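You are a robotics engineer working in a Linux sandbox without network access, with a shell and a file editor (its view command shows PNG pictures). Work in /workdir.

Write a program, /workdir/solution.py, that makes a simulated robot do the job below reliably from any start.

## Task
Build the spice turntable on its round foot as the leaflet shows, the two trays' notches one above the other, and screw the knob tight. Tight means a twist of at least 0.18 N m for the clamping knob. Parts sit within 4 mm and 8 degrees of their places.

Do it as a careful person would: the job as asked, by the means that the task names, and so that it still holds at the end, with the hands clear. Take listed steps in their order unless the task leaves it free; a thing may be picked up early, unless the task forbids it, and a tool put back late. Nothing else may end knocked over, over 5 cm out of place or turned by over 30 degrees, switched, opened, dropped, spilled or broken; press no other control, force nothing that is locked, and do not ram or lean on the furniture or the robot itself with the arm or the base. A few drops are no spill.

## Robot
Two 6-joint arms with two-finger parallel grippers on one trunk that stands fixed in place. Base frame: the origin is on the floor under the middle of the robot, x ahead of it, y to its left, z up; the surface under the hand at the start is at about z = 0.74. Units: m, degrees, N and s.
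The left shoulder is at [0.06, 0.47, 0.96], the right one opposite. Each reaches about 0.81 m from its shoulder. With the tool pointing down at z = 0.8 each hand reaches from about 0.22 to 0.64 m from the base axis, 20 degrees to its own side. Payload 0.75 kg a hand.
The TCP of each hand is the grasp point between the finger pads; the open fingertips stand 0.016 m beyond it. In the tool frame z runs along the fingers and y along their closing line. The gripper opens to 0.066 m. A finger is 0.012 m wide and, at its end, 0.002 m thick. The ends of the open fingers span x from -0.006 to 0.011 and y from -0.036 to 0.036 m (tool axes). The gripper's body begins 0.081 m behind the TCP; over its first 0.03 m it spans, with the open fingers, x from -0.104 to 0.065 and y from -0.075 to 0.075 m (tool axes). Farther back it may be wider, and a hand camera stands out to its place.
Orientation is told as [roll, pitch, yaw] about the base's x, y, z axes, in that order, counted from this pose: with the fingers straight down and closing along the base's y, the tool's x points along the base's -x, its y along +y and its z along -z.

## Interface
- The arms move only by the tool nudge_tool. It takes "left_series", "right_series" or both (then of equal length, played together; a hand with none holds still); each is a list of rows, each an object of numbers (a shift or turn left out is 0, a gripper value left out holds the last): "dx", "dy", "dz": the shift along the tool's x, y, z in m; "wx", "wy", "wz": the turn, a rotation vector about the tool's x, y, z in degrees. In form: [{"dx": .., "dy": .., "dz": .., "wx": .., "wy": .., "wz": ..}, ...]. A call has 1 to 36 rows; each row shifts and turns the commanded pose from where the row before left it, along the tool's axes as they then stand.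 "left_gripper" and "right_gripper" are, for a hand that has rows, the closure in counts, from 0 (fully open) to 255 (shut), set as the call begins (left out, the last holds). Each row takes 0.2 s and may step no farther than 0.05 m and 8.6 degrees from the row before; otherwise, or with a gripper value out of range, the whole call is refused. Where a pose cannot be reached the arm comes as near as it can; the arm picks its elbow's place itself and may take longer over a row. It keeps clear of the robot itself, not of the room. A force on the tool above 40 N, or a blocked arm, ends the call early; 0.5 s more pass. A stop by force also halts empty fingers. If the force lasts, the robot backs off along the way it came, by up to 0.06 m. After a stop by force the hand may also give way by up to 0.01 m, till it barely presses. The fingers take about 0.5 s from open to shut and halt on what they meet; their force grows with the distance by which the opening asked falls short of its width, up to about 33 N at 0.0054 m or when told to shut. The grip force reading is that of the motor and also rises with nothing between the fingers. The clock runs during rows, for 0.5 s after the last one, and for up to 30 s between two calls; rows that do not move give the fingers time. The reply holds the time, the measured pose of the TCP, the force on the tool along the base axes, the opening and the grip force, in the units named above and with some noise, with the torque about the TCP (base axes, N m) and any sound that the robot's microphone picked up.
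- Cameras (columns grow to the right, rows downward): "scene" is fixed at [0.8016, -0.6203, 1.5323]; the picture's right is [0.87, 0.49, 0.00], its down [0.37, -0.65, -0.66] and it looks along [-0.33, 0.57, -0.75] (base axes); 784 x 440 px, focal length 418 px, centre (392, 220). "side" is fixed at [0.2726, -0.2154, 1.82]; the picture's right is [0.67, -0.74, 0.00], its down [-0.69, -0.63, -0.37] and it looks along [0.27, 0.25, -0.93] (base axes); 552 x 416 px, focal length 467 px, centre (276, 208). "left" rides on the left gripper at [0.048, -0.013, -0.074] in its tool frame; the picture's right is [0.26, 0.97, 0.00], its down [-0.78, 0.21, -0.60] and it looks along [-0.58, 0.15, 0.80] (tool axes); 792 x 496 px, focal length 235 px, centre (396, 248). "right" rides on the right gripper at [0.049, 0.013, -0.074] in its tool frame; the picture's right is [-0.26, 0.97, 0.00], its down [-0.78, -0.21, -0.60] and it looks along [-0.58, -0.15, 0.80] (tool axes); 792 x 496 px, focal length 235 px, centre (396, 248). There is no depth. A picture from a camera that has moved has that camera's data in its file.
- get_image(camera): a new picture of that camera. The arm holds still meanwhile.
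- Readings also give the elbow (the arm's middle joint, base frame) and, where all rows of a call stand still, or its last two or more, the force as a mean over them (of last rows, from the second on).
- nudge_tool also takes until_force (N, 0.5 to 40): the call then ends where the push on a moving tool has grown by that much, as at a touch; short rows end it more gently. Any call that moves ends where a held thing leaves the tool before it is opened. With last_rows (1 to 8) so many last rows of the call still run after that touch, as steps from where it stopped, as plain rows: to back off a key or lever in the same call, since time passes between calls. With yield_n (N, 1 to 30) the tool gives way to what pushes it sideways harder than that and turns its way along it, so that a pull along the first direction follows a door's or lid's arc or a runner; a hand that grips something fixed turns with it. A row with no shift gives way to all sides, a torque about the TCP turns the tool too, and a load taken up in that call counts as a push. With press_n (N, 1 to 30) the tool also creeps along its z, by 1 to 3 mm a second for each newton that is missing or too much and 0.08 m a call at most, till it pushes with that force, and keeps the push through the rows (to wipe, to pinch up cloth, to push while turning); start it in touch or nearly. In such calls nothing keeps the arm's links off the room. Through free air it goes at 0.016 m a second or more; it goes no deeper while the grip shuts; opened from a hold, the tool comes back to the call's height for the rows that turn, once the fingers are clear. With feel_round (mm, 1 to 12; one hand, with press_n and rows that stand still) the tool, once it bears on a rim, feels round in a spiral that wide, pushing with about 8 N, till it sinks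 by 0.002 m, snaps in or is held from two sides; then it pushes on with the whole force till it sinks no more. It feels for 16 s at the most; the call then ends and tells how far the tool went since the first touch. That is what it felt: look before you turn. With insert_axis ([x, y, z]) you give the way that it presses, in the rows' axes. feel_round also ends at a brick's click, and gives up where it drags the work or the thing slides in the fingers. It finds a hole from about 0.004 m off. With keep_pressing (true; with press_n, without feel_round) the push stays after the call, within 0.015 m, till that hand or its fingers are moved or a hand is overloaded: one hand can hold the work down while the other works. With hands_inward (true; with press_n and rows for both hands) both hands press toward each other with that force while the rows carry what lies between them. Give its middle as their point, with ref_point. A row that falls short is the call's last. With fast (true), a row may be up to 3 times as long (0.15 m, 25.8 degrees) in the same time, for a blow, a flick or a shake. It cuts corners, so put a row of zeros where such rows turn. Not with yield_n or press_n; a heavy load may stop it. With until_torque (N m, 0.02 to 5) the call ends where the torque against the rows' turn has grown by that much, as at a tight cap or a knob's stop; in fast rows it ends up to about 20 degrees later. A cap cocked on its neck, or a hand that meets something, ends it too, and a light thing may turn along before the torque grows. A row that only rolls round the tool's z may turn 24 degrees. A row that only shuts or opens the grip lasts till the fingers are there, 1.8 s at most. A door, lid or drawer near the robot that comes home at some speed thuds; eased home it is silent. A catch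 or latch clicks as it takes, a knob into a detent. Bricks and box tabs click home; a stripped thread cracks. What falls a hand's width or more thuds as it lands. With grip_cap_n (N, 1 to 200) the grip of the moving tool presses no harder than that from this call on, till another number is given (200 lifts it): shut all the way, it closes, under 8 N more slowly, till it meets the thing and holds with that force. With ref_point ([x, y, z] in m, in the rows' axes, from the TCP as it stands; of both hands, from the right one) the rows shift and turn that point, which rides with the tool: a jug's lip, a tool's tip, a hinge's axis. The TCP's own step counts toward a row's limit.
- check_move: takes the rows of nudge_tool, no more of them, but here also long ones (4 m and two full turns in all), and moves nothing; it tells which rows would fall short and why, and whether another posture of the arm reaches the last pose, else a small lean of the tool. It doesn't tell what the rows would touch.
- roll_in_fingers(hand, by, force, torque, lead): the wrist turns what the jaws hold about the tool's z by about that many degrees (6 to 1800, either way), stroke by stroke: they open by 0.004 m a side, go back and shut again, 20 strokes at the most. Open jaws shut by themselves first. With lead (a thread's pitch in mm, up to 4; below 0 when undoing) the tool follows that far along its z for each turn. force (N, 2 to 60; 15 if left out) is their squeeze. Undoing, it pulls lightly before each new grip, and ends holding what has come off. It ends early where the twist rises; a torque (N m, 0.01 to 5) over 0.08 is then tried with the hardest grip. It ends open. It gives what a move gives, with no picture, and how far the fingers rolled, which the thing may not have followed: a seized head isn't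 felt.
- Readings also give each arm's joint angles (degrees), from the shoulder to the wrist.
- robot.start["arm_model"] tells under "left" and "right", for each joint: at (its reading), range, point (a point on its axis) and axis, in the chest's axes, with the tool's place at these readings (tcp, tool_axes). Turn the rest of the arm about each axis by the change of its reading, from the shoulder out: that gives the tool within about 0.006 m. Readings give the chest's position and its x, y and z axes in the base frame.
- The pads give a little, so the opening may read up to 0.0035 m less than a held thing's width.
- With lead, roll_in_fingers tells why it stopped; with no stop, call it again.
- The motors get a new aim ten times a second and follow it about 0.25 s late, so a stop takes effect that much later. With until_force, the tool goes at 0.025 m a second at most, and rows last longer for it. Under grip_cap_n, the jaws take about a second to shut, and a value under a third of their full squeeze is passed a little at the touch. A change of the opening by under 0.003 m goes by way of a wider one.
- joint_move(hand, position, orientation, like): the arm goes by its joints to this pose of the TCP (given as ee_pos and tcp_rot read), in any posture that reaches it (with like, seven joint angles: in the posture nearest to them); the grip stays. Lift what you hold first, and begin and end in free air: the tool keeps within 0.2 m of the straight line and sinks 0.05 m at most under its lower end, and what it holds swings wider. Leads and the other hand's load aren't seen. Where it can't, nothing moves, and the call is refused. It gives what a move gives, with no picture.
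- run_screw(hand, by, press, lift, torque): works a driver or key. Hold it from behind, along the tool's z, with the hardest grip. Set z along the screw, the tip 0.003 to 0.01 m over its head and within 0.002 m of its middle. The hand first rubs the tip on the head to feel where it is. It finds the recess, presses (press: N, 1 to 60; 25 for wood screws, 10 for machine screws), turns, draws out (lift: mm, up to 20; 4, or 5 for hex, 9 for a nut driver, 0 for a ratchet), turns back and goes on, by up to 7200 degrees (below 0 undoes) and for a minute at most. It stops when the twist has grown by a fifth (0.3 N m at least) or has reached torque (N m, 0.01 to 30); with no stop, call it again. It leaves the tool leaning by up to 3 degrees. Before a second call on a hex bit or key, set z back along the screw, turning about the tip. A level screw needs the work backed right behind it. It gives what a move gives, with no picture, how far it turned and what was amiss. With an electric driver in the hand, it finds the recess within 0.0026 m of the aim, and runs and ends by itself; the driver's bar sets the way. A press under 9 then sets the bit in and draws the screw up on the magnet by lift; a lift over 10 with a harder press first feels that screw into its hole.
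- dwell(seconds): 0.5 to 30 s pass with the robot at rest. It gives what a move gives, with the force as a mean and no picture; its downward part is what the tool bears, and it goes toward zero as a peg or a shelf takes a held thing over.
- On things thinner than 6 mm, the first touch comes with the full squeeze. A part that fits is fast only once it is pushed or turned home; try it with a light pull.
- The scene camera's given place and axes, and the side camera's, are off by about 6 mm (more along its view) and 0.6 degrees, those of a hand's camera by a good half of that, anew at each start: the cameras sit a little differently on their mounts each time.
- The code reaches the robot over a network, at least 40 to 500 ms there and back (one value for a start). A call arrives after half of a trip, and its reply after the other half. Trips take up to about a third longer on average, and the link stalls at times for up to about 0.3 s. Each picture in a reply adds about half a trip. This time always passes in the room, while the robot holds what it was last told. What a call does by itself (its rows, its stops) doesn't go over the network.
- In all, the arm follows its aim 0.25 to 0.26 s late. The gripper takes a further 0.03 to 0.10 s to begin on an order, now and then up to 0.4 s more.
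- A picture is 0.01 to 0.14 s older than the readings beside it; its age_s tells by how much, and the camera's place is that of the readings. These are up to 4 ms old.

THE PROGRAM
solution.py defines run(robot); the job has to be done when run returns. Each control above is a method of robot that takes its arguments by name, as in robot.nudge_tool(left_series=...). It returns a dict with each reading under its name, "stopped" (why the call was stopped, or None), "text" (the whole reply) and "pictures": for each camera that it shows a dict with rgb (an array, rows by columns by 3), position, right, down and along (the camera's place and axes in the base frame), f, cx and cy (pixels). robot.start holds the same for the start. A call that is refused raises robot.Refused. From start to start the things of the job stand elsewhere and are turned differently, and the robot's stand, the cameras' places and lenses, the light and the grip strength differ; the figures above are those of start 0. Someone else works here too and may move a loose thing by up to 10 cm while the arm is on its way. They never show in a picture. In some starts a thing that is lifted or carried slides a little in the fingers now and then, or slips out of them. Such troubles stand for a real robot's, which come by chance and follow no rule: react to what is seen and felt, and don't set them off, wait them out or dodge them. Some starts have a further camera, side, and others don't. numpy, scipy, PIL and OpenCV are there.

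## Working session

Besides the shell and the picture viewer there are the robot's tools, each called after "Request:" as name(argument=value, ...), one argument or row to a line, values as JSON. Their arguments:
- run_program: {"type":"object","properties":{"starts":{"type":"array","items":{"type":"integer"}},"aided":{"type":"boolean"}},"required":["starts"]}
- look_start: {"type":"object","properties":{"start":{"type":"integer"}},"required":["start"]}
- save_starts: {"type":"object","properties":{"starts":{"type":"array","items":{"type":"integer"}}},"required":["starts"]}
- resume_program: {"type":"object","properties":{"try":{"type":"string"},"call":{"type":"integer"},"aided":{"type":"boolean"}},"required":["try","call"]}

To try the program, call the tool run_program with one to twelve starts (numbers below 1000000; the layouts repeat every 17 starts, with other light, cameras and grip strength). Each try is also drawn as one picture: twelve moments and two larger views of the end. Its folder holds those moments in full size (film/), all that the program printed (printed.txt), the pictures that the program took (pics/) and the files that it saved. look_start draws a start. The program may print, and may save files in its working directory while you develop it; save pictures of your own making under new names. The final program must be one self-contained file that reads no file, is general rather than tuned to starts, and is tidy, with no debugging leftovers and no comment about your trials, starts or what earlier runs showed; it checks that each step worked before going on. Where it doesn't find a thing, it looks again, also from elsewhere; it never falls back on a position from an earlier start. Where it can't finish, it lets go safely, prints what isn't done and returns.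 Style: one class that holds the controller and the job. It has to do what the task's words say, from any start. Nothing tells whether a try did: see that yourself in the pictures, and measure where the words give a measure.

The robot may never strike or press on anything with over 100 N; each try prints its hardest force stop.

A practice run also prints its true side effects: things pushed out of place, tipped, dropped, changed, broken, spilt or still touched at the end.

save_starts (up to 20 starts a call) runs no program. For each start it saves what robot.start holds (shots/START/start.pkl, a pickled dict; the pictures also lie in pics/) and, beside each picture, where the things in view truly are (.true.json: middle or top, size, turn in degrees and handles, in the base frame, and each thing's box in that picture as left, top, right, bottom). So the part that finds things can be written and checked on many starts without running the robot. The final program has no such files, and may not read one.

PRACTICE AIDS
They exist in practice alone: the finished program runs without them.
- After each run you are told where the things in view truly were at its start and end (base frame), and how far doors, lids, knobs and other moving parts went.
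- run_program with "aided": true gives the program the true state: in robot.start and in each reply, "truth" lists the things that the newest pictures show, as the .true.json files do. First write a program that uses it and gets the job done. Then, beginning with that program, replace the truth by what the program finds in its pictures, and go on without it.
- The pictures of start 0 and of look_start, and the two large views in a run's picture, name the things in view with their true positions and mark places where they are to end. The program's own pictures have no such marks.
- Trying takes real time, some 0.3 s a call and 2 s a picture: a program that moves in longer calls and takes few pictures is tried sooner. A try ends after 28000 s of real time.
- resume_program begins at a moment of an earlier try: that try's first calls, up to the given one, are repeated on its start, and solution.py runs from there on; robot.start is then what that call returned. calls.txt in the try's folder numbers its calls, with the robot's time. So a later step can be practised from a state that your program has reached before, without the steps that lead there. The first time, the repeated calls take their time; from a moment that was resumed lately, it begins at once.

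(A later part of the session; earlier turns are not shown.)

Request:
run_program(
  starts=[200,201,202,203,204,205,206,207,208],
)

```text
start 200: the program ran to its end; ended at 1151 s after 758 calls; force stops 0; side effects: none; picture: runs/049_start200/film.png
truly, at the start (base frame, m): turntable foot middle [0.671, 0.07, 0.763], turned 79.0 degrees; ball bearing middle [0.408, 0.266, 0.748], turned -160.0 degrees; turntable pole middle [0.527, -0.122, 0.867], turned 124.0 degrees; tray support middle [0.414, 0.151, 0.753], turned 171.0 degrees; tray divider middle [0.48, 0.405, 0.771], turned 0.0 degrees; tray divider middle [0.48, 0.46, 0.771], turned 0.0 degrees; turntable tray middle [0.645, 0.38, 0.765], turned -90.0 degrees; spacer tube middle [0.581, 0.202, 0.782], turned -97.0 degrees; tray support middle [0.433, 0.015, 0.753], turned 4.0 degrees; tray divider middle [0.48, -0.285, 0.771], turned 0.0 degrees; tray divider middle [0.48, -0.34, 0.771], turned 0.0 degrees; turntable tray middle [0.722, -0.343, 0.765], turned -74.0 degrees; top collar middle [0.486, 0.101, 0.748], turned -59.0 degrees; clamping knob middle [0.645, -0.15, 0.764], turned -140.0 degrees; parts board middle [0.595, 0.345, 0.754], turned -90.0 degrees; parts board middle [0.595, -0.225, 0.764], turned -90.0 degrees
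truly, at the end (base frame, m): turntable foot middle [0.303, -0.029, 0.763], turned 42.0 degrees; tray divider middle [0.248, -0.005, 0.851], turned -24.0 degrees; tray divider middle [0.279, -0.085, 0.961], turned 67.0 degrees; turntable tray middle [0.303, -0.029, 0.951], turned 67.0 degrees; spacer tube middle [0.303, -0.029, 0.882], turned 155.0 degrees; tray divider middle [0.278, -0.085, 0.851], turned 66.0 degrees; tray divider middle [0.249, -0.005, 0.961], turned 156.0 degrees; turntable tray middle [0.303, -0.029, 0.841], turned 66.0 degrees; top collar middle [0.303, -0.029, 0.97], turned -117.0 degrees; clamping knob middle [0.303, -0.029, 0.99], turned -107.0 degrees; parts board middle [0.595, 0.344, 0.754], turned -90.0 degrees; parts board middle [0.595, -0.225, 0.764], turned -90.0 degrees
Done: calibration
Done: foot
Done: bearing
Done: pole
Done: lower support
Done: lower tray
Done: first divider
Done: second divider
Done: tube
Done: upper support
Done: upper tray
Done: third divider
Done: fourth divider
Done: collar
Done: turning the notch to a hand
Trouble: the knob is not where it was
Done: knob
Done: tightening the knob
Done: straightening the pole

start 201: the program ran to its end; ended at 1069 s after 765 calls; force stops 0; side effects: none; picture: runs/049_start201/film.png
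truly, at the start (base frame, m): turntable foot middle [0.482, 0.081, 0.763], turned 5.0 degrees; ball bearing middle [0.475, 0.363, 0.76], turned 61.0 degrees; turntable pole middle [0.71, 0.012, 0.855], turned -163.0 degrees; tray support middle [0.575, 0.232, 0.765], turned 124.0 degrees; tray divider middle [0.467, 0.411, 0.771], turned 3.0 degrees; tray divider middle [0.465, 0.466, 0.771], turned 3.0 degrees; turntable tray middle [0.633, 0.394, 0.765], turned -87.0 degrees; spacer tube middle [0.672, 0.235, 0.782], turned 111.0 degrees; tray support middle [0.458, -0.059, 0.759], turned -130.0 degrees; tray divider middle [0.48, -0.285, 0.771], turned 0.0 degrees; tray divider middle [0.48, -0.34, 0.771], turned 0.0 degrees; turntable tray middle [0.645, -0.26, 0.765], turned -180.0 degrees; top collar middle [0.396, -0.306, 0.748], turned -155.0 degrees; clamping knob middle [0.634, -0.06, 0.754], turned -120.0 degrees
truly, at the end (base frame, m): turntable foot middle [0.303, 0.016, 0.763], turned 7.0 degrees; ball bearing middle [0.303, 0.016, 0.788], turned -117.0 degrees; turntable pole middle [0.304, 0.017, 0.877], turned -42.0 degrees; tray support middle [0.304, 0.017, 0.925], turned 138.0 degrees; tray divider middle [0.341, 0.063, 0.961], turned 51.0 degrees; tray divider middle [0.256, 0.054, 0.961], turned -39.0 degrees; turntable tray middle [0.304, 0.017, 0.841], turned -39.0 degrees; spacer tube middle [0.304, 0.017, 0.882], turned -130.0 degrees; tray support middle [0.304, 0.017, 0.815], turned 141.0 degrees; tray divider middle [0.342, 0.064, 0.851], turned -129.0 degrees; tray divider middle [0.256, 0.055, 0.851], turned -39.0 degrees; turntable tray middle [0.304, 0.017, 0.951], turned -39.0 degrees; top collar middle [0.304, 0.017, 0.97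], turned -40.0 degrees; clamping knob middle [0.304, 0.017, 0.99], turned -106.0 degrees; parts board middle [0.585, 0.357, 0.754], turned -88.0 degrees; parts board middle [0.595, -0.225, 0.764], turned -90.0 degrees
Done: calibration
Done: foot
Done: bearing
Done: pole
Done: lower support
Done: lower tray
Done: first divider
Done: second divider
Done: tube
Trouble: the left arm was stopped in row 8 (left hand): the held thing left the tool; the commanded pose is now the measured one
Done: upper support
Done: upper tray
Trouble: the left arm was stopped in row 11 (left hand): the held thing left the tool; the commanded pose is now the measured one
Done: third divider
Trouble: the left arm was stopped in row 17 (left hand): the held thing left the tool; the commanded pose is now the measured one
Done: fourth divider
Done: collar
Done: turning the notch to a hand
Done: knob
Done: tightening the knob
Done: straightening the pole

start 202: the program ran to its end; ended at 1121 s after 684 calls; force stops 0; side effects: none; picture: runs/049_start202/film.png
truly, at the start (base frame, m): turntable foot middle [0.529, 0.074, 0.763], turned -93.0 degrees; ball bearing middle [0.65, 0.065, 0.748], turned 87.0 degrees; turntable pole middle [0.555, -0.044, 0.855], turned 84.0 degrees; tray support middle [0.335, 0.295, 0.753], turned -25.0 degrees; tray divider middle [0.43, 0.405, 0.771], turned 0.0 degrees; tray divider middle [0.43, 0.46, 0.771], turned 0.0 degrees; turntable tray middle [0.619, 0.489, 0.765], turned -162.0 degrees; spacer tube middle [0.474, 0.241, 0.782], turned -19.0 degrees; tray support middle [0.413, -0.395, 0.758], turned -73.0 degrees; tray divider middle [0.43, -0.285, 0.771], turned 0.0 degrees; tray divider middle [0.43, -0.34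, 0.771], turned 0.0 degrees; turntable tray middle [0.595, -0.26, 0.765], turned 180.0 degrees; top collar middle [0.492, -0.403, 0.748], turned 127.0 degrees; clamping knob middle [0.37, -0.027, 0.752], turned 38.0 degrees; parts board middle [0.545, -0.225, 0.764], turned -90.0 degrees; parts board middle [0.545, 0.345, 0.754], turned -90.0 degrees
truly, at the end (base frame, m): turntable foot middle [0.304, -0.036, 0.763], turned -85.0 degrees; ball bearing middle [0.304, -0.037, 0.788], turned -169.0 degrees; turntable pole middle [0.304, -0.036, 0.877], turned 159.0 degrees; tray support middle [0.304, -0.036, 0.925], turned -110.0 degrees; tray divider middle [0.247, -0.018, 0.961], turned -18.0 degrees; tray divider middle [0.286, -0.093, 0.961], turned 72.0 degrees; turntable tray middle [0.304, -0.036, 0.841], turned 72.0 degrees; spacer tube middle [0.304, -0.036, 0.882], turned 70.0 degrees; tray support middle [0.304, -0.036, 0.815], turned 71.0 degrees; tray divider middle [0.246, -0.018, 0.851], turned -18.0 degrees; tray divider middle [0.285, -0.093, 0.851], turned 72.0 degrees; turntable tray middle [0.304, -0.036, 0.951], turned 72.0 degrees; top collar middle [0.304, -0.036, 0.97], turned 159.0 degrees; clamping knob middle [0.304, -0.037, 0.99], turned -160.0 degrees; parts board middle [0.545, 0.345, 0.754], turned -90.0 degrees; parts board middle [0.545, -0.226, 0.764], turned -90.0 degrees
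Done: calibration
Done: foot
Done: bearing
Done: pole
Done: lower support
Done: lower tray
Done: first divider
Done: second divider
Done: tube
Done: upper support
Done: upper tray
Done: third divider
Done: fourth divider
Done: collar
Done: turning the notch to a hand
Done: knob
Done: tightening the knob
Done: straightening the pole

start 203: the program ran to its end; ended at 1422 s after 866 calls; force stops 0; side effects: none; picture: runs/049_start203/film.png
truly, at the start (base frame, m): turntable foot middle [0.489, 0.044, 0.763], turned -102.0 degrees; ball bearing middle [0.539, 0.181, 0.755], turned 132.0 degrees; turntable pole middle [0.508, -0.52, 0.751], turned -16.0 degrees; tray support middle [0.322, 0.327, 0.753], turned -114.0 degrees; tray divider middle [0.43, 0.405, 0.771], turned 0.0 degrees; tray divider middle [0.43, 0.46, 0.771], turned 0.0 degrees; turntable tray middle [0.595, 0.38, 0.765], turned -90.0 degrees; spacer tube middle [0.672, 0.096, 0.77], turned 81.0 degrees; tray support middle [0.412, -0.089, 0.765], turned 96.0 degrees; tray divider middle [0.43, -0.285, 0.771], turned 0.0 degrees; tray divider middle [0.43, -0.34, 0.771], turned 0.0 degrees; turntable tray middle [0.673, -0.276, 0.765], turned -180.0 degrees; top collar middle [0.346, -0.206, 0.748], turned -171.0 degrees; clamping knob middle [0.354, 0.147, 0.752], turned -12.0 degrees; parts board middle [0.545, 0.345, 0.754], turned -90.0 degrees; parts board middle [0.545, -0.225, 0.764], turned -90.0 degrees
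truly, at the end (base frame, m): turntable foot middle [0.303, 0.028, 0.763], turned -97.0 degrees; ball bearing middle [0.303, 0.029, 0.788], turned 78.0 degrees; turntable pole middle [0.304, 0.029, 0.877], turned 33.0 degrees; tray support middle [0.303, 0.029, 0.815], turned -146.0 degrees; tray divider middle [0.353, 0.064, 0.961], turned -144.0 degrees; tray divider middle [0.267, 0.078, 0.961], turned -54.0 degrees; turntable tray middle [0.304, 0.029, 0.841], turned -55.0 degrees; spacer tube middle [0.303, 0.029, 0.882], turned -56.0 degrees; tray support middle [0.304, 0.028, 0.925], turned -57.0 degrees; tray divider middle [0.353, 0.063, 0.851], turned -145.0 degrees; tray divider middle [0.269, 0.079, 0.851], turned 125.0 degrees; turntable tray middle [0.304, 0.029, 0.951], turned -54.0 degrees; top collar middle [0.304, 0.029, 0.97], turned -147.0 degrees; clamping knob middle [0.304, 0.029, 0.99], turned 49.0 degrees; parts board middle [0.545, 0.345, 0.754], turned -90.0 degrees; parts board middle [0.541, -0.225, 0.764], turned -91.0 degrees
Done: calibration
Done: foot
Trouble: the left arm was stopped in row 10 (left hand): the held thing left the tool; the commanded pose is now the measured one
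Done: bearing
Done: pole
Done: lower support
Done: lower tray
Done: first divider
Trouble: the right arm was stopped in row 11 (right hand): the held thing left the tool; the commanded pose is now the measured one
Done: second divider
Done: tube
Done: upper support
Done: upper tray
Done: third divider
Done: fourth divider
Done: collar
Done: turning the notch to a hand
Done: knob
Done: tightening the knob
Done: straightening the pole

start 204: the program ran to its end; ended at 1052 s after 709 calls; force stops 0; side effects: none; picture: runs/049_start204/film.png
truly, at the start (base frame, m): turntable foot middle [0.634, 0.018, 0.763], turned 6.0 degrees; ball bearing middle [0.418, 0.02, 0.748], turned 94.0 degrees; turntable pole middle [0.501, 0.046, 0.855], turned 167.0 degrees; tray support middle [0.645, 0.173, 0.753], turned -138.0 degrees; tray divider middle [0.453, 0.408, 0.771], turned 6.0 degrees; tray divider middle [0.447, 0.463, 0.771], turned 6.0 degrees; turntable tray middle [0.62, 0.4, 0.765], turned -84.0 degrees; spacer tube middle [0.539, 0.139, 0.77], turned -105.0 degrees; tray support middle [0.437, -0.204, 0.765], turned -176.0 degrees; tray divider middle [0.48, -0.285, 0.771], turned 0.0 degrees; tray divider middle [0.48, -0.34, 0.771], turned 0.0 degrees; turntable tray middle [0.645, -0.26, 0.765], turned -180.0 degrees; top collar middle [0.457, 0.152, 0.748], turned -17.0 degrees; clamping knob middle [0.52, -0.117, 0.764], turned -94.0 degrees; parts board middle [0.574, 0.36, 0.754], turned -84.0 degrees; parts board middle [0.595, -0.225, 0.764], turned -90.0 degrees
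truly, at the end (base frame, m): turntable foot middle [0.305, 0.023, 0.763], turned -11.0 degrees; ball bearing middle [0.305, 0.023, 0.788], turned -43.0 degrees; turntable pole middle [0.306, 0.023, 0.877], turned 120.0 degrees; tray support middle [0.306, 0.023, 0.925], turned 30.0 degrees; tray divider middle [0.356, 0.057, 0.961], turned -147.0 degrees; tray divider middle [0.272, 0.074, 0.961], turned -56.0 degrees; turntable tray middle [0.306, 0.023, 0.841], turned -57.0 degrees; spacer tube middle [0.306, 0.023, 0.882], turned -58.0 degrees; tray support middle [0.306, 0.023, 0.815], turned -148.0 degrees; tray divider middle [0.356, 0.057, 0.851], turned -147.0 degrees; tray divider middle [0.273, 0.073, 0.851], turned -57.0 degrees; turntable tray middle [0.306, 0.023, 0.951], turned -56.0 degrees; top collar middle [0.305, 0.024, 0.97], turned 30.0 degrees; clamping knob middle [0.306, 0.023, 0.99], turned -138.0 degrees; parts board middle [0.574, 0.36, 0.754], turned -84.0 degrees; parts board middle [0.594, -0.225, 0.764], turned -90.0 degrees
Done: calibration
Done: foot
Done: bearing
Done: pole
Done: lower support
Done: lower tray
Done: first divider
Done: second divider
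Done: tube
Done: upper support
Done: upper tray
Done: third divider
Done: fourth divider
Done: collar
Done: turning the notch to a hand
Done: knob
Done: tightening the knob
Done: straightening the pole

start 205: the program ran to its end; ended at 4298 s after 1632 calls; force stops 0; side effects: none; picture: runs/049_start205/film.png
truly, at the start (base frame, m): turntable foot middle [0.552, 0.083, 0.763], turned 155.0 degrees; ball bearing middle [0.339, 0.049, 0.748], turned 129.0 degrees; turntable pole middle [0.602, -0.083, 0.867], turned -58.0 degrees; tray support middle [0.358, 0.137, 0.753], turned -141.0 degrees; tray divider middle [0.426, 0.412, 0.771], turned 1.0 degrees; tray divider middle [0.425, 0.467, 0.771], turned 1.0 degrees; turntable tray middle [0.592, 0.391, 0.765], turned -89.0 degrees; spacer tube middle [0.428, 0.248, 0.782], turned 100.0 degrees; tray support middle [0.67, -0.157, 0.765], turned -72.0 degrees; tray divider middle [0.43, -0.285, 0.771], turned 0.0 degrees; tray divider middle [0.43, -0.34, 0.771], turned 0.0 degrees; turntable tray middle [0.673, -0.352, 0.765], turned -15.0 degrees; top collar middle [0.42, -0.008, 0.748], turned -18.0 degrees; clamping knob middle [0.511, -0.062, 0.757], turned -130.0 degrees; parts board middle [0.543, 0.355, 0.754], turned -89.0 degrees; parts board middle [0.545, -0.225, 0.764], turned -90.0 degrees
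truly, at the end (base frame, m): turntable foot middle [0.296, -0.033, 0.763], turned 163.0 degrees; ball bearing middle [0.296, -0.032, 0.788], turned -39.0 degrees; turntable pole middle [0.296, -0.032, 0.877], turned 29.0 degrees; tray support middle [0.296, -0.032, 0.815], turned -152.0 degrees; tray divider middle [0.426, 0.412, 0.771], turned 1.0 degrees; tray divider middle [0.425, 0.467, 0.771], turned 1.0 degrees; turntable tray middle [0.592, 0.391, 0.765], turned -89.0 degrees; spacer tube middle [0.428, 0.248, 0.782], turned 100.0 degrees; tray support middle [0.279, -0.376, 0.753], turned 150.0 degrees; tray divider middle [0.43, -0.285, 0.771], turned 0.0 degrees; tray divider middle [0.43, -0.34, 0.771], turned 0.0 degrees; turntable tray middle [0.673, -0.352, 0.765], turned -15.0 degrees; top collar middle [0.278, -0.256, 0.748], turned 29.0 degrees; clamping knob middle [0.511, -0.062, 0.757], turned -130.0 degrees; parts board middle [0.543, 0.355, 0.754], turned -89.0 degrees; parts board middle [0.545, -0.225, 0.764], turned -90.0 degrees
Done: calibration
Done: foot
Done: bearing
Done: pole
Trouble: the lower support is not seen in its place
Trouble: there is no way to take the lower support
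Trouble: the support has not gone in
Trouble: the support is not seen over the stack
Trouble: the right arm was stopped in row 4 (right hand): the held thing left the tool; the commanded pose is now the measured one
Trouble: the left arm was stopped in row 24 (left hand): the held thing left the tool; the commanded pose is now the measured one
Trouble: the support is not seen in the hand
Trouble: the left arm was stopped in row 1 (left hand): the held thing left the tool; the commanded pose is now the measured one
Trouble: the support has not gone in
Not done: lower support, lower tray, first divider, second divider, tube, upper support, upper tray, third divider, fourth divider, collar, turning the notch to a hand, knob, tightening the knob, straightening the pole

start 206: the program ran to its end; ended at 1246 s after 776 calls; force stops 0; side effects: none; picture: runs/049_start206/film.png
truly, at the start (base frame, m): turntable foot middle [0.607, -0.018, 0.763], turned 167.0 degrees; ball bearing middle [0.554, 0.124, 0.754], turned -115.0 degrees; turntable pole middle [0.759, 0.095, 0.855], turned 110.0 degrees; tray support middle [0.44, 0.315, 0.753], turned -106.0 degrees; tray divider middle [0.53, 0.355, 0.771], turned 0.0 degrees; tray divider middle [0.53, 0.41, 0.771], turned 0.0 degrees; turntable tray middle [0.767, 0.399, 0.765], turned -101.0 degrees; spacer tube middle [0.433, 0.24, 0.77], turned 102.0 degrees; tray support middle [0.429, -0.361, 0.753], turned -171.0 degrees; tray divider middle [0.53, -0.335, 0.771], turned 0.0 degrees; tray divider middle [0.53, -0.39, 0.771], turned 0.0 degrees; turntable tray middle [0.695, -0.31, 0.765], turned 180.0 degrees; top collar middle [0.42, -0.054, 0.748], turned -91.0 degrees; clamping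 knob middle [0.551, -0.463, 0.752], turned 161.0 degrees; parts board middle [0.645, 0.295, 0.754], turned -90.0 degrees
truly, at the end (base frame, m): turntable foot middle [0.304, -0.03, 0.763], turned 180.0 degrees; ball bearing middle [0.304, -0.03, 0.788], turned 32.0 degrees; turntable pole middle [0.303, -0.03, 0.877], turned 30.0 degrees; tray support middle [0.303, -0.03, 0.925], turned 122.0 degrees; tray divider middle [0.252, -0.063, 0.961], turned -147.0 degrees; tray divider middle [0.336, -0.081, 0.961], turned -57.0 degrees; turntable tray middle [0.303, -0.03, 0.951], turned 123.0 degrees; spacer tube middle [0.303, -0.03, 0.882], turned 120.0 degrees; tray support middle [0.303, -0.03, 0.815], turned -60.0 degrees; tray divider middle [0.25, -0.062, 0.851], turned 30.0 degrees; tray divider middle [0.334, -0.084, 0.851], turned 120.0 degrees; turntable tray middle [0.303, -0.031, 0.841], turned 120.0 degrees; top collar middle [0.303, -0.03, 0.97], turned 32.0 degrees; clamping knob middle [0.303, -0.03, 0.99], turned -114.0 degrees; parts board middle [0.645, 0.295, 0.754], turned -90.0 degrees; parts board middle [0.645, -0.276, 0.764], turned -90.0 degrees
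Done: calibration
Done: foot
Trouble: the left arm does not reach
Done: bearing
Done: pole
Trouble: the support is not where it was
Done: lower support
Done: lower tray
Done: first divider
Done: second divider
Done: tube
Done: upper support
Done: upper tray
Done: third divider
Done: fourth divider
Done: collar
Done: turning the notch to a hand
Done: knob
Done: tightening the knob
Done: straightening the pole

start 207: the program ran to its end; ended at 1060 s after 814 calls; force stops 0; side effects: none; picture: runs/049_start207/film.png
truly, at the start (base frame, m): turntable foot middle [0.655, 0.047, 0.763], turned 34.0 degrees; ball bearing middle [0.387, -0.002, 0.748], turned -59.0 degrees; turntable pole middle [0.603, -0.089, 0.867], turned 157.0 degrees; tray support middle [0.61, 0.206, 0.765], turned 8.0 degrees; tray divider middle [0.462, 0.418, 0.771], turned -2.0 degrees; tray divider middle [0.464, 0.473, 0.771], turned -2.0 degrees; turntable tray middle [0.625, 0.387, 0.765], turned -92.0 degrees; spacer tube middle [0.454, 0.175, 0.77], turned 89.0 degrees; tray support middle [0.475, -0.41, 0.753], turned 39.0 degrees; tray divider middle [0.468, -0.286, 0.771], turned 0.0 degrees; tray divider middle [0.468, -0.341, 0.771], turned 0.0 degrees; turntable tray middle [0.668, -0.311, 0.765], turned 160.0 degrees; top collar middle [0.424, 0.076, 0.748], turned -135.0 degrees; clamping knob middle [0.377, -0.316, 0.752], turned 99.0 degrees; parts board middle [0.574, 0.354, 0.754], turned -92.0 degrees; parts board middle [0.582, -0.226, 0.764], turned -90.0 degrees
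truly, at the end (base frame, m): turntable foot middle [0.306, -0.032, 0.763], turned -2.0 degrees; ball bearing middle [0.305, -0.032, 0.788], turned -44.0 degrees; turntable pole middle [0.305, -0.032, 0.877], turned -168.0 degrees; tray support middle [0.305, -0.032, 0.925], turned -75.0 degrees; tray divider middle [0.246, -0.048, 0.961], turned -165.0 degrees; tray divider middle [0.321, -0.09, 0.961], turned 105.0 degrees; turntable tray middle [0.305, -0.032, 0.841], turned 101.0 degrees; spacer tube middle [0.305, -0.032, 0.882], turned 101.0 degrees; tray support middle [0.305, -0.033, 0.815], turned 11.0 degrees; tray divider middle [0.245, -0.044, 0.851], turned 11.0 degrees; tray divider middle [0.317, -0.092, 0.851], turned 101.0 degrees; turntable tray middle [0.305, -0.032, 0.951], turned 105.0 degrees; top collar middle [0.305, -0.032, 0.97], turned -168.0 degrees; clamping knob middle [0.305, -0.032, 0.99], turned 2.0 degrees; parts board middle [0.573, 0.355, 0.754], turned -92.0 degrees; parts board middle [0.582, -0.227, 0.764], turned -89.0 degrees
Done: calibration
Trouble: the left arm was stopped in row 1 (left hand): the held thing left the tool; the commanded pose is now the measured one
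Trouble: the left arm has fallen short
Done: foot
Done: bearing
Done: pole
Done: lower support
Done: lower tray
Done: first divider
Done: second divider
Done: tube
Done: upper support
Done: upper tray
Trouble: the divider is not where it was
Trouble: the third divider is not seen in its place
Trouble: the left arm does not reach
Trouble: the left arm does not reach
Done: third divider
Trouble: the left arm was stopped in row 13 (left hand): the held thing left the tool; the commanded pose is now the measured one
Done: fourth divider
Done: collar
Done: turning the notch to a hand
Done: knob
Done: tightening the knob
Done: straightening the pole

start 208: the program ran to its end; ended at 916 s after 659 calls; force stops 0; side effects: none; picture: runs/049_start208/film.png
truly, at the start (base frame, m): turntable foot middle [0.618, 0.066, 0.763], turned 46.0 degrees; ball bearing middle [0.465, 0.01, 0.748], turned -135.0 degrees; turntable pole middle [0.596, -0.092, 0.867], turned 83.0 degrees; tray support middle [0.384, 0.2, 0.753], turned -55.0 degrees; tray divider middle [0.48, 0.405, 0.771], turned 0.0 degrees; tray divider middle [0.48, 0.46, 0.771], turned 0.0 degrees; turntable tray middle [0.645, 0.38, 0.765], turned -90.0 degrees; spacer tube middle [0.449, 0.364, 0.782], turned -158.0 degrees; tray support middle [0.429, 0.085, 0.753], turned 92.0 degrees; tray divider middle [0.477, -0.279, 0.771], turned 3.0 degrees; tray divider middle [0.479, -0.334, 0.771], turned 3.0 degrees; turntable tray middle [0.64, -0.246, 0.765], turned -177.0 degrees; top collar middle [0.374, -0.28, 0.748], turned 80.0 degrees; clamping knob middle [0.422, -0.416, 0.752], turned 1.0 degrees; parts board middle [0.589, -0.213, 0.764], turned -87.0 degrees; parts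 board middle [0.595, 0.345, 0.754], turned -90.0 degrees
truly, at the end (base frame, m): turntable foot middle [0.314, -0.035, 0.763], turned 51.0 degrees; ball bearing middle [0.314, -0.035, 0.788], turned 110.0 degrees; turntable pole middle [0.314, -0.034, 0.877], turned 146.0 degrees; tray support middle [0.314, -0.034, 0.815], turned -121.0 degrees; tray divider middle [0.263, -0.004, 0.961], turned -31.0 degrees; tray divider middle [0.285, -0.084, 0.96], turned -121.0 degrees; turntable tray middle [0.314, -0.034, 0.841], turned 59.0 degrees; spacer tube middle [0.314, -0.034, 0.882], turned 149.0 degrees; tray support middle [0.314, -0.034, 0.925], turned 149.0 degrees; tray divider middle [0.265, -0.005, 0.851], turned -31.0 degrees; tray divider middle [0.285, -0.083, 0.851], turned 59.0 degrees; turntable tray middle [0.314, -0.034, 0.951], turned 59.0 degrees; top collar middle [0.314, -0.034, 0.97], turned -124.0 degrees; clamping knob middle [0.314, -0.034, 0.989], turned -125.0 degrees; parts board middle [0.595, 0.345, 0.754], turned -90.0 degrees; parts board middle [0.588, -0.215, 0.764], turned -87.0 degrees
Done: calibration
Done: foot
Done: bearing
Done: pole
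Done: lower support
Done: lower tray
Done: first divider
Done: second divider
Done: tube
Done: upper support
Done: upper tray
Done: third divider
Done: fourth divider
Done: collar
Done: turning the notch to a hand
Done: knob
Done: tightening the knob
Done: straightening the pole
```

```bash
cd /workdir; cat p; cat m; ls runs/049_start205/pics | grep -v json | head -150 | tr '\n' ' '; sed -n 150,260p runs/049_start205/calls.txt | tr '\n' ';'
```

```text
#!/usr/bin/env python3
# ./p run n1 n2 ... : montage of raw pictures of an unaided run by call number -> v/m.jpg
import sys,glob,cv2,os; sys.path.insert(0,'/workdir/dev'); from mont import mont
d=sorted(glob.glob(f'/workdir/runs/{sys.argv[1]}*'))[-1]; W=int(os.environ.get('W',700))
g=[int(l.split()[0]) for l in open(d+'/calls.txt') if 'get_image' in l]
fs=sorted(glob.glob(d+'/pics/*.png'),key=lambda f:int(os.path.basename(f).split('_')[0])); F=dict(zip(g,fs[-len(g):]))
def im(n):
    i=cv2.imread(F[int(n)]); i=i[::-1,::-1] if 'left' in F[int(n)] or 'right' in F[int(n)] else i
    i=cv2.resize((255*(i/255.)**.75).astype('uint8'),(W,W*5//8),interpolation=cv2.INTER_AREA); cv2.putText(i,n+' '+F[int(n)].split('_')[-1][:-4],(5,18),0,.6,(0,255,255),2); return i
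mont([im(n) for n in sys.argv[2:]],'/workdir/v/m.jpg',min(2,len(sys.argv)-2))
#!/usr/bin/env python3
# ./m run n1 n2 ... : montage of overlays -> v/m.jpg
import sys,glob,cv2,os; sys.path.insert(0,'/workdir/dev'); from mont import mont
d=sorted(glob.glob(f'/workdir/runs/{sys.argv[1]}*'))[-1]; W=int(os.environ.get('W',700))
mont([cv2.resize(cv2.imread(f'{d}/o{int(n):04d}.jpg'),(W,W*5//8),interpolation=cv2.INTER_AREA) for n in sys.argv[2:]],'/workdir/v/m.jpg',min(2,len(sys.argv)-2))
000_left.png 000_right.png 000_scene.png 000_side.png 005_left.png 007_right.png 008_scene.png 009_side.png 012_left.png 014_left.png 017_left.png 019_left.png 022_right.png 024_right.png 027_right.png 029_right.png 030_scene.png 031_side.png 034_right.png 037_right.png 040_left.png 043_left.png 044_scene.png 045_side.png 050_left.png 054_left.png 061_left.png 063_left.png 070_left.png 075_right.png 079_right.png 085_right.png 088_right.png 094_right.png 1000_scene.png 1001_side.png 1003_left.png 1005_left.png 1007_right.png 1009_right.png 100_left.png 1010_scene.png 1011_side.png 1013_left.png 1015_left.png 1017_left.png 1019_left.png 1021_right.png 1023_right.png 1025_right.png 1027_right.png 1028_scene.png 1029_side.png 1031_left.png 1033_left.png 1035_right.png 1037_right.png 1038_scene.png 1039_side.png 103_left.png 1041_right.png 1043_right.png 1045_left.png 1047_left.png 1049_right.png 1051_right.png 1052_scene.png 1053_side.png 1057_right.png 1060_right.png 1066_right.png 1072_left.png 1073_right.png 1076_left.png 1077_right.png 1084_left.png 1090_left.png 1092_left.png 1094_left.png 1096_left.png 1097_scene.png 1098_side.png 1100_left.png 1102_left.png 1104_left.png 1106_left.png 1108_right.png 1110_right.png 1112_right.png 1114_right.png 1115_scene.png 1116_side.png 1118_left.png 1120_left.png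 1122_right.png 1124_right.png 1127_right.png 1129_right.png 1131_right.png 1133_right.png 1134_scene.png 1135_side.png 1137_right.png 1139_right.png 1141_left.png 1143_left.png 1145_left.png 1147_left.png 1148_scene.png 1149_side.png 1151_left.png 1153_left.png 1155_left.png 1157_left.png 1159_right.png 1161_right.png 1163_right.png 1165_right.png 1166_scene.png 1167_side.png 1169_right.png 1171_right.png 1173_left.png 1175_left.png 1177_left.png 1179_left.png 1180_scene.png 1181_side.png 1183_right.png 1185_right.png 1187_left.png 1189_left.png 1191_left.png 1193_left.png 1194_scene.png 1195_side.png 1197_right.png 1199_right.png 1200_scene.png 1201_side.png 1203_left.png 1205_left.png 1207_left.png 1209_left.png 1211_right.png 1213_right.png 1215_right.png 1217_right.png 1218_scene.png 1219_side.png 150 289.0 s nudge_tool;151 289.8 s nudge_tool;152 291.1 s nudge_tool;153 291.9 s nudge_tool;154 292.8 s nudge_tool;155 293.9 s nudge_tool;156 295.3 s nudge_tool;157 295.5 s get_image;158 300.4 s nudge_tool;159 300.6 s get_image;160 301.1 s get_image;161 302.9 s nudge_tool;162 303.8 s nudge_tool;163 304.0 s get_image;164 304.3 s get_image;165 305.6 s nudge_tool;166 306.4 s nudge_tool;167 307.3 s nudge_tool;168 311.5 s nudge_tool;169 314.3 s nudge_tool;170 315.4 s nudge_tool;171 315.5 s get_image;172 316.0 s get_image;173 317.4 s nudge_tool;174 318.7 s nudge_tool;175 318.8 s get_image;176 319.3 s get_image;177 323.6 s nudge_tool;178 324.6 s nudge_tool;179 325.5 s nudge_tool;180 327.8 s nudge_tool;181 327.9 s get_image;182 329.6 s nudge_tool;183 330.4 s nudge_tool;184 330.6 s get_image;185 332.2 s nudge_tool;186 333.0 s nudge_tool;187 334.6 s nudge_tool;188 336.1 s nudge_tool;189 336.2 s get_image;190 340.4 s nudge_tool;191 340.5 s get_image;192 340.9 s get_image;193 343.1 s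 nudge_tool;194 343.3 s get_image;195 343.8 s get_image;196 345.1 s nudge_tool;197 345.9 s nudge_tool;198 346.8 s nudge_tool;199 350.2 s nudge_tool;200 355.1 s nudge_tool;201 356.2 s nudge_tool;202 356.3 s get_image;203 356.8 s get_image;204 358.4 s nudge_tool;205 359.6 s nudge_tool;206 359.8 s get_image;207 360.2 s get_image;208 361.6 s nudge_tool;209 362.4 s nudge_tool;210 363.3 s nudge_tool;211 364.6 s nudge_tool;212 376.4 s nudge_tool;213 377.3 s nudge_tool;214 380.0 s nudge_tool;215 380.1 s get_image;216 383.7 s nudge_tool;217 383.9 s get_image;218 384.1 s get_image;219 384.3 s get_image;220 395.9 s nudge_tool;221 396.1 s get_image;222 398.7 s nudge_tool;223 398.8 s get_image;224 402.6 s nudge_tool;225 402.8 s get_image;226 405.8 s nudge_tool;227 405.9 s get_image;228 410.7 s nudge_tool;229 410.8 s get_image;230 413.4 s nudge_tool;231 413.6 s get_image;232 417.4 s nudge_tool;233 417.5 s get_image;234 420.5 s nudge_tool;235 420.6 s get_image;236 420.9 s get_image;237 421.1 s get_image;238 443.2 s nudge_tool;239 443.3 s get_image;240 446.8 s nudge_tool;241 447.0 s get_image;242 452.5 s nudge_tool;243 452.6 s get_image;244 454.2 s nudge_tool;245 454.4 s get_image;246 457.2 s nudge_tool;247 457.4 s get_image;248 458.9 s nudge_tool;249 459.1 s get_image;250 465.6 s nudge_tool;251 465.7 s get_image;252 467.3 s nudge_tool;253 467.4 s get_image;254 467.7 s get_image;255 467.9 s get_image;256 487.2 s nudge_tool;257 487.3 s get_image;258 488.9 s nudge_tool;259 489.0 s get_image;260 497.0 s nudge_tool;
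```

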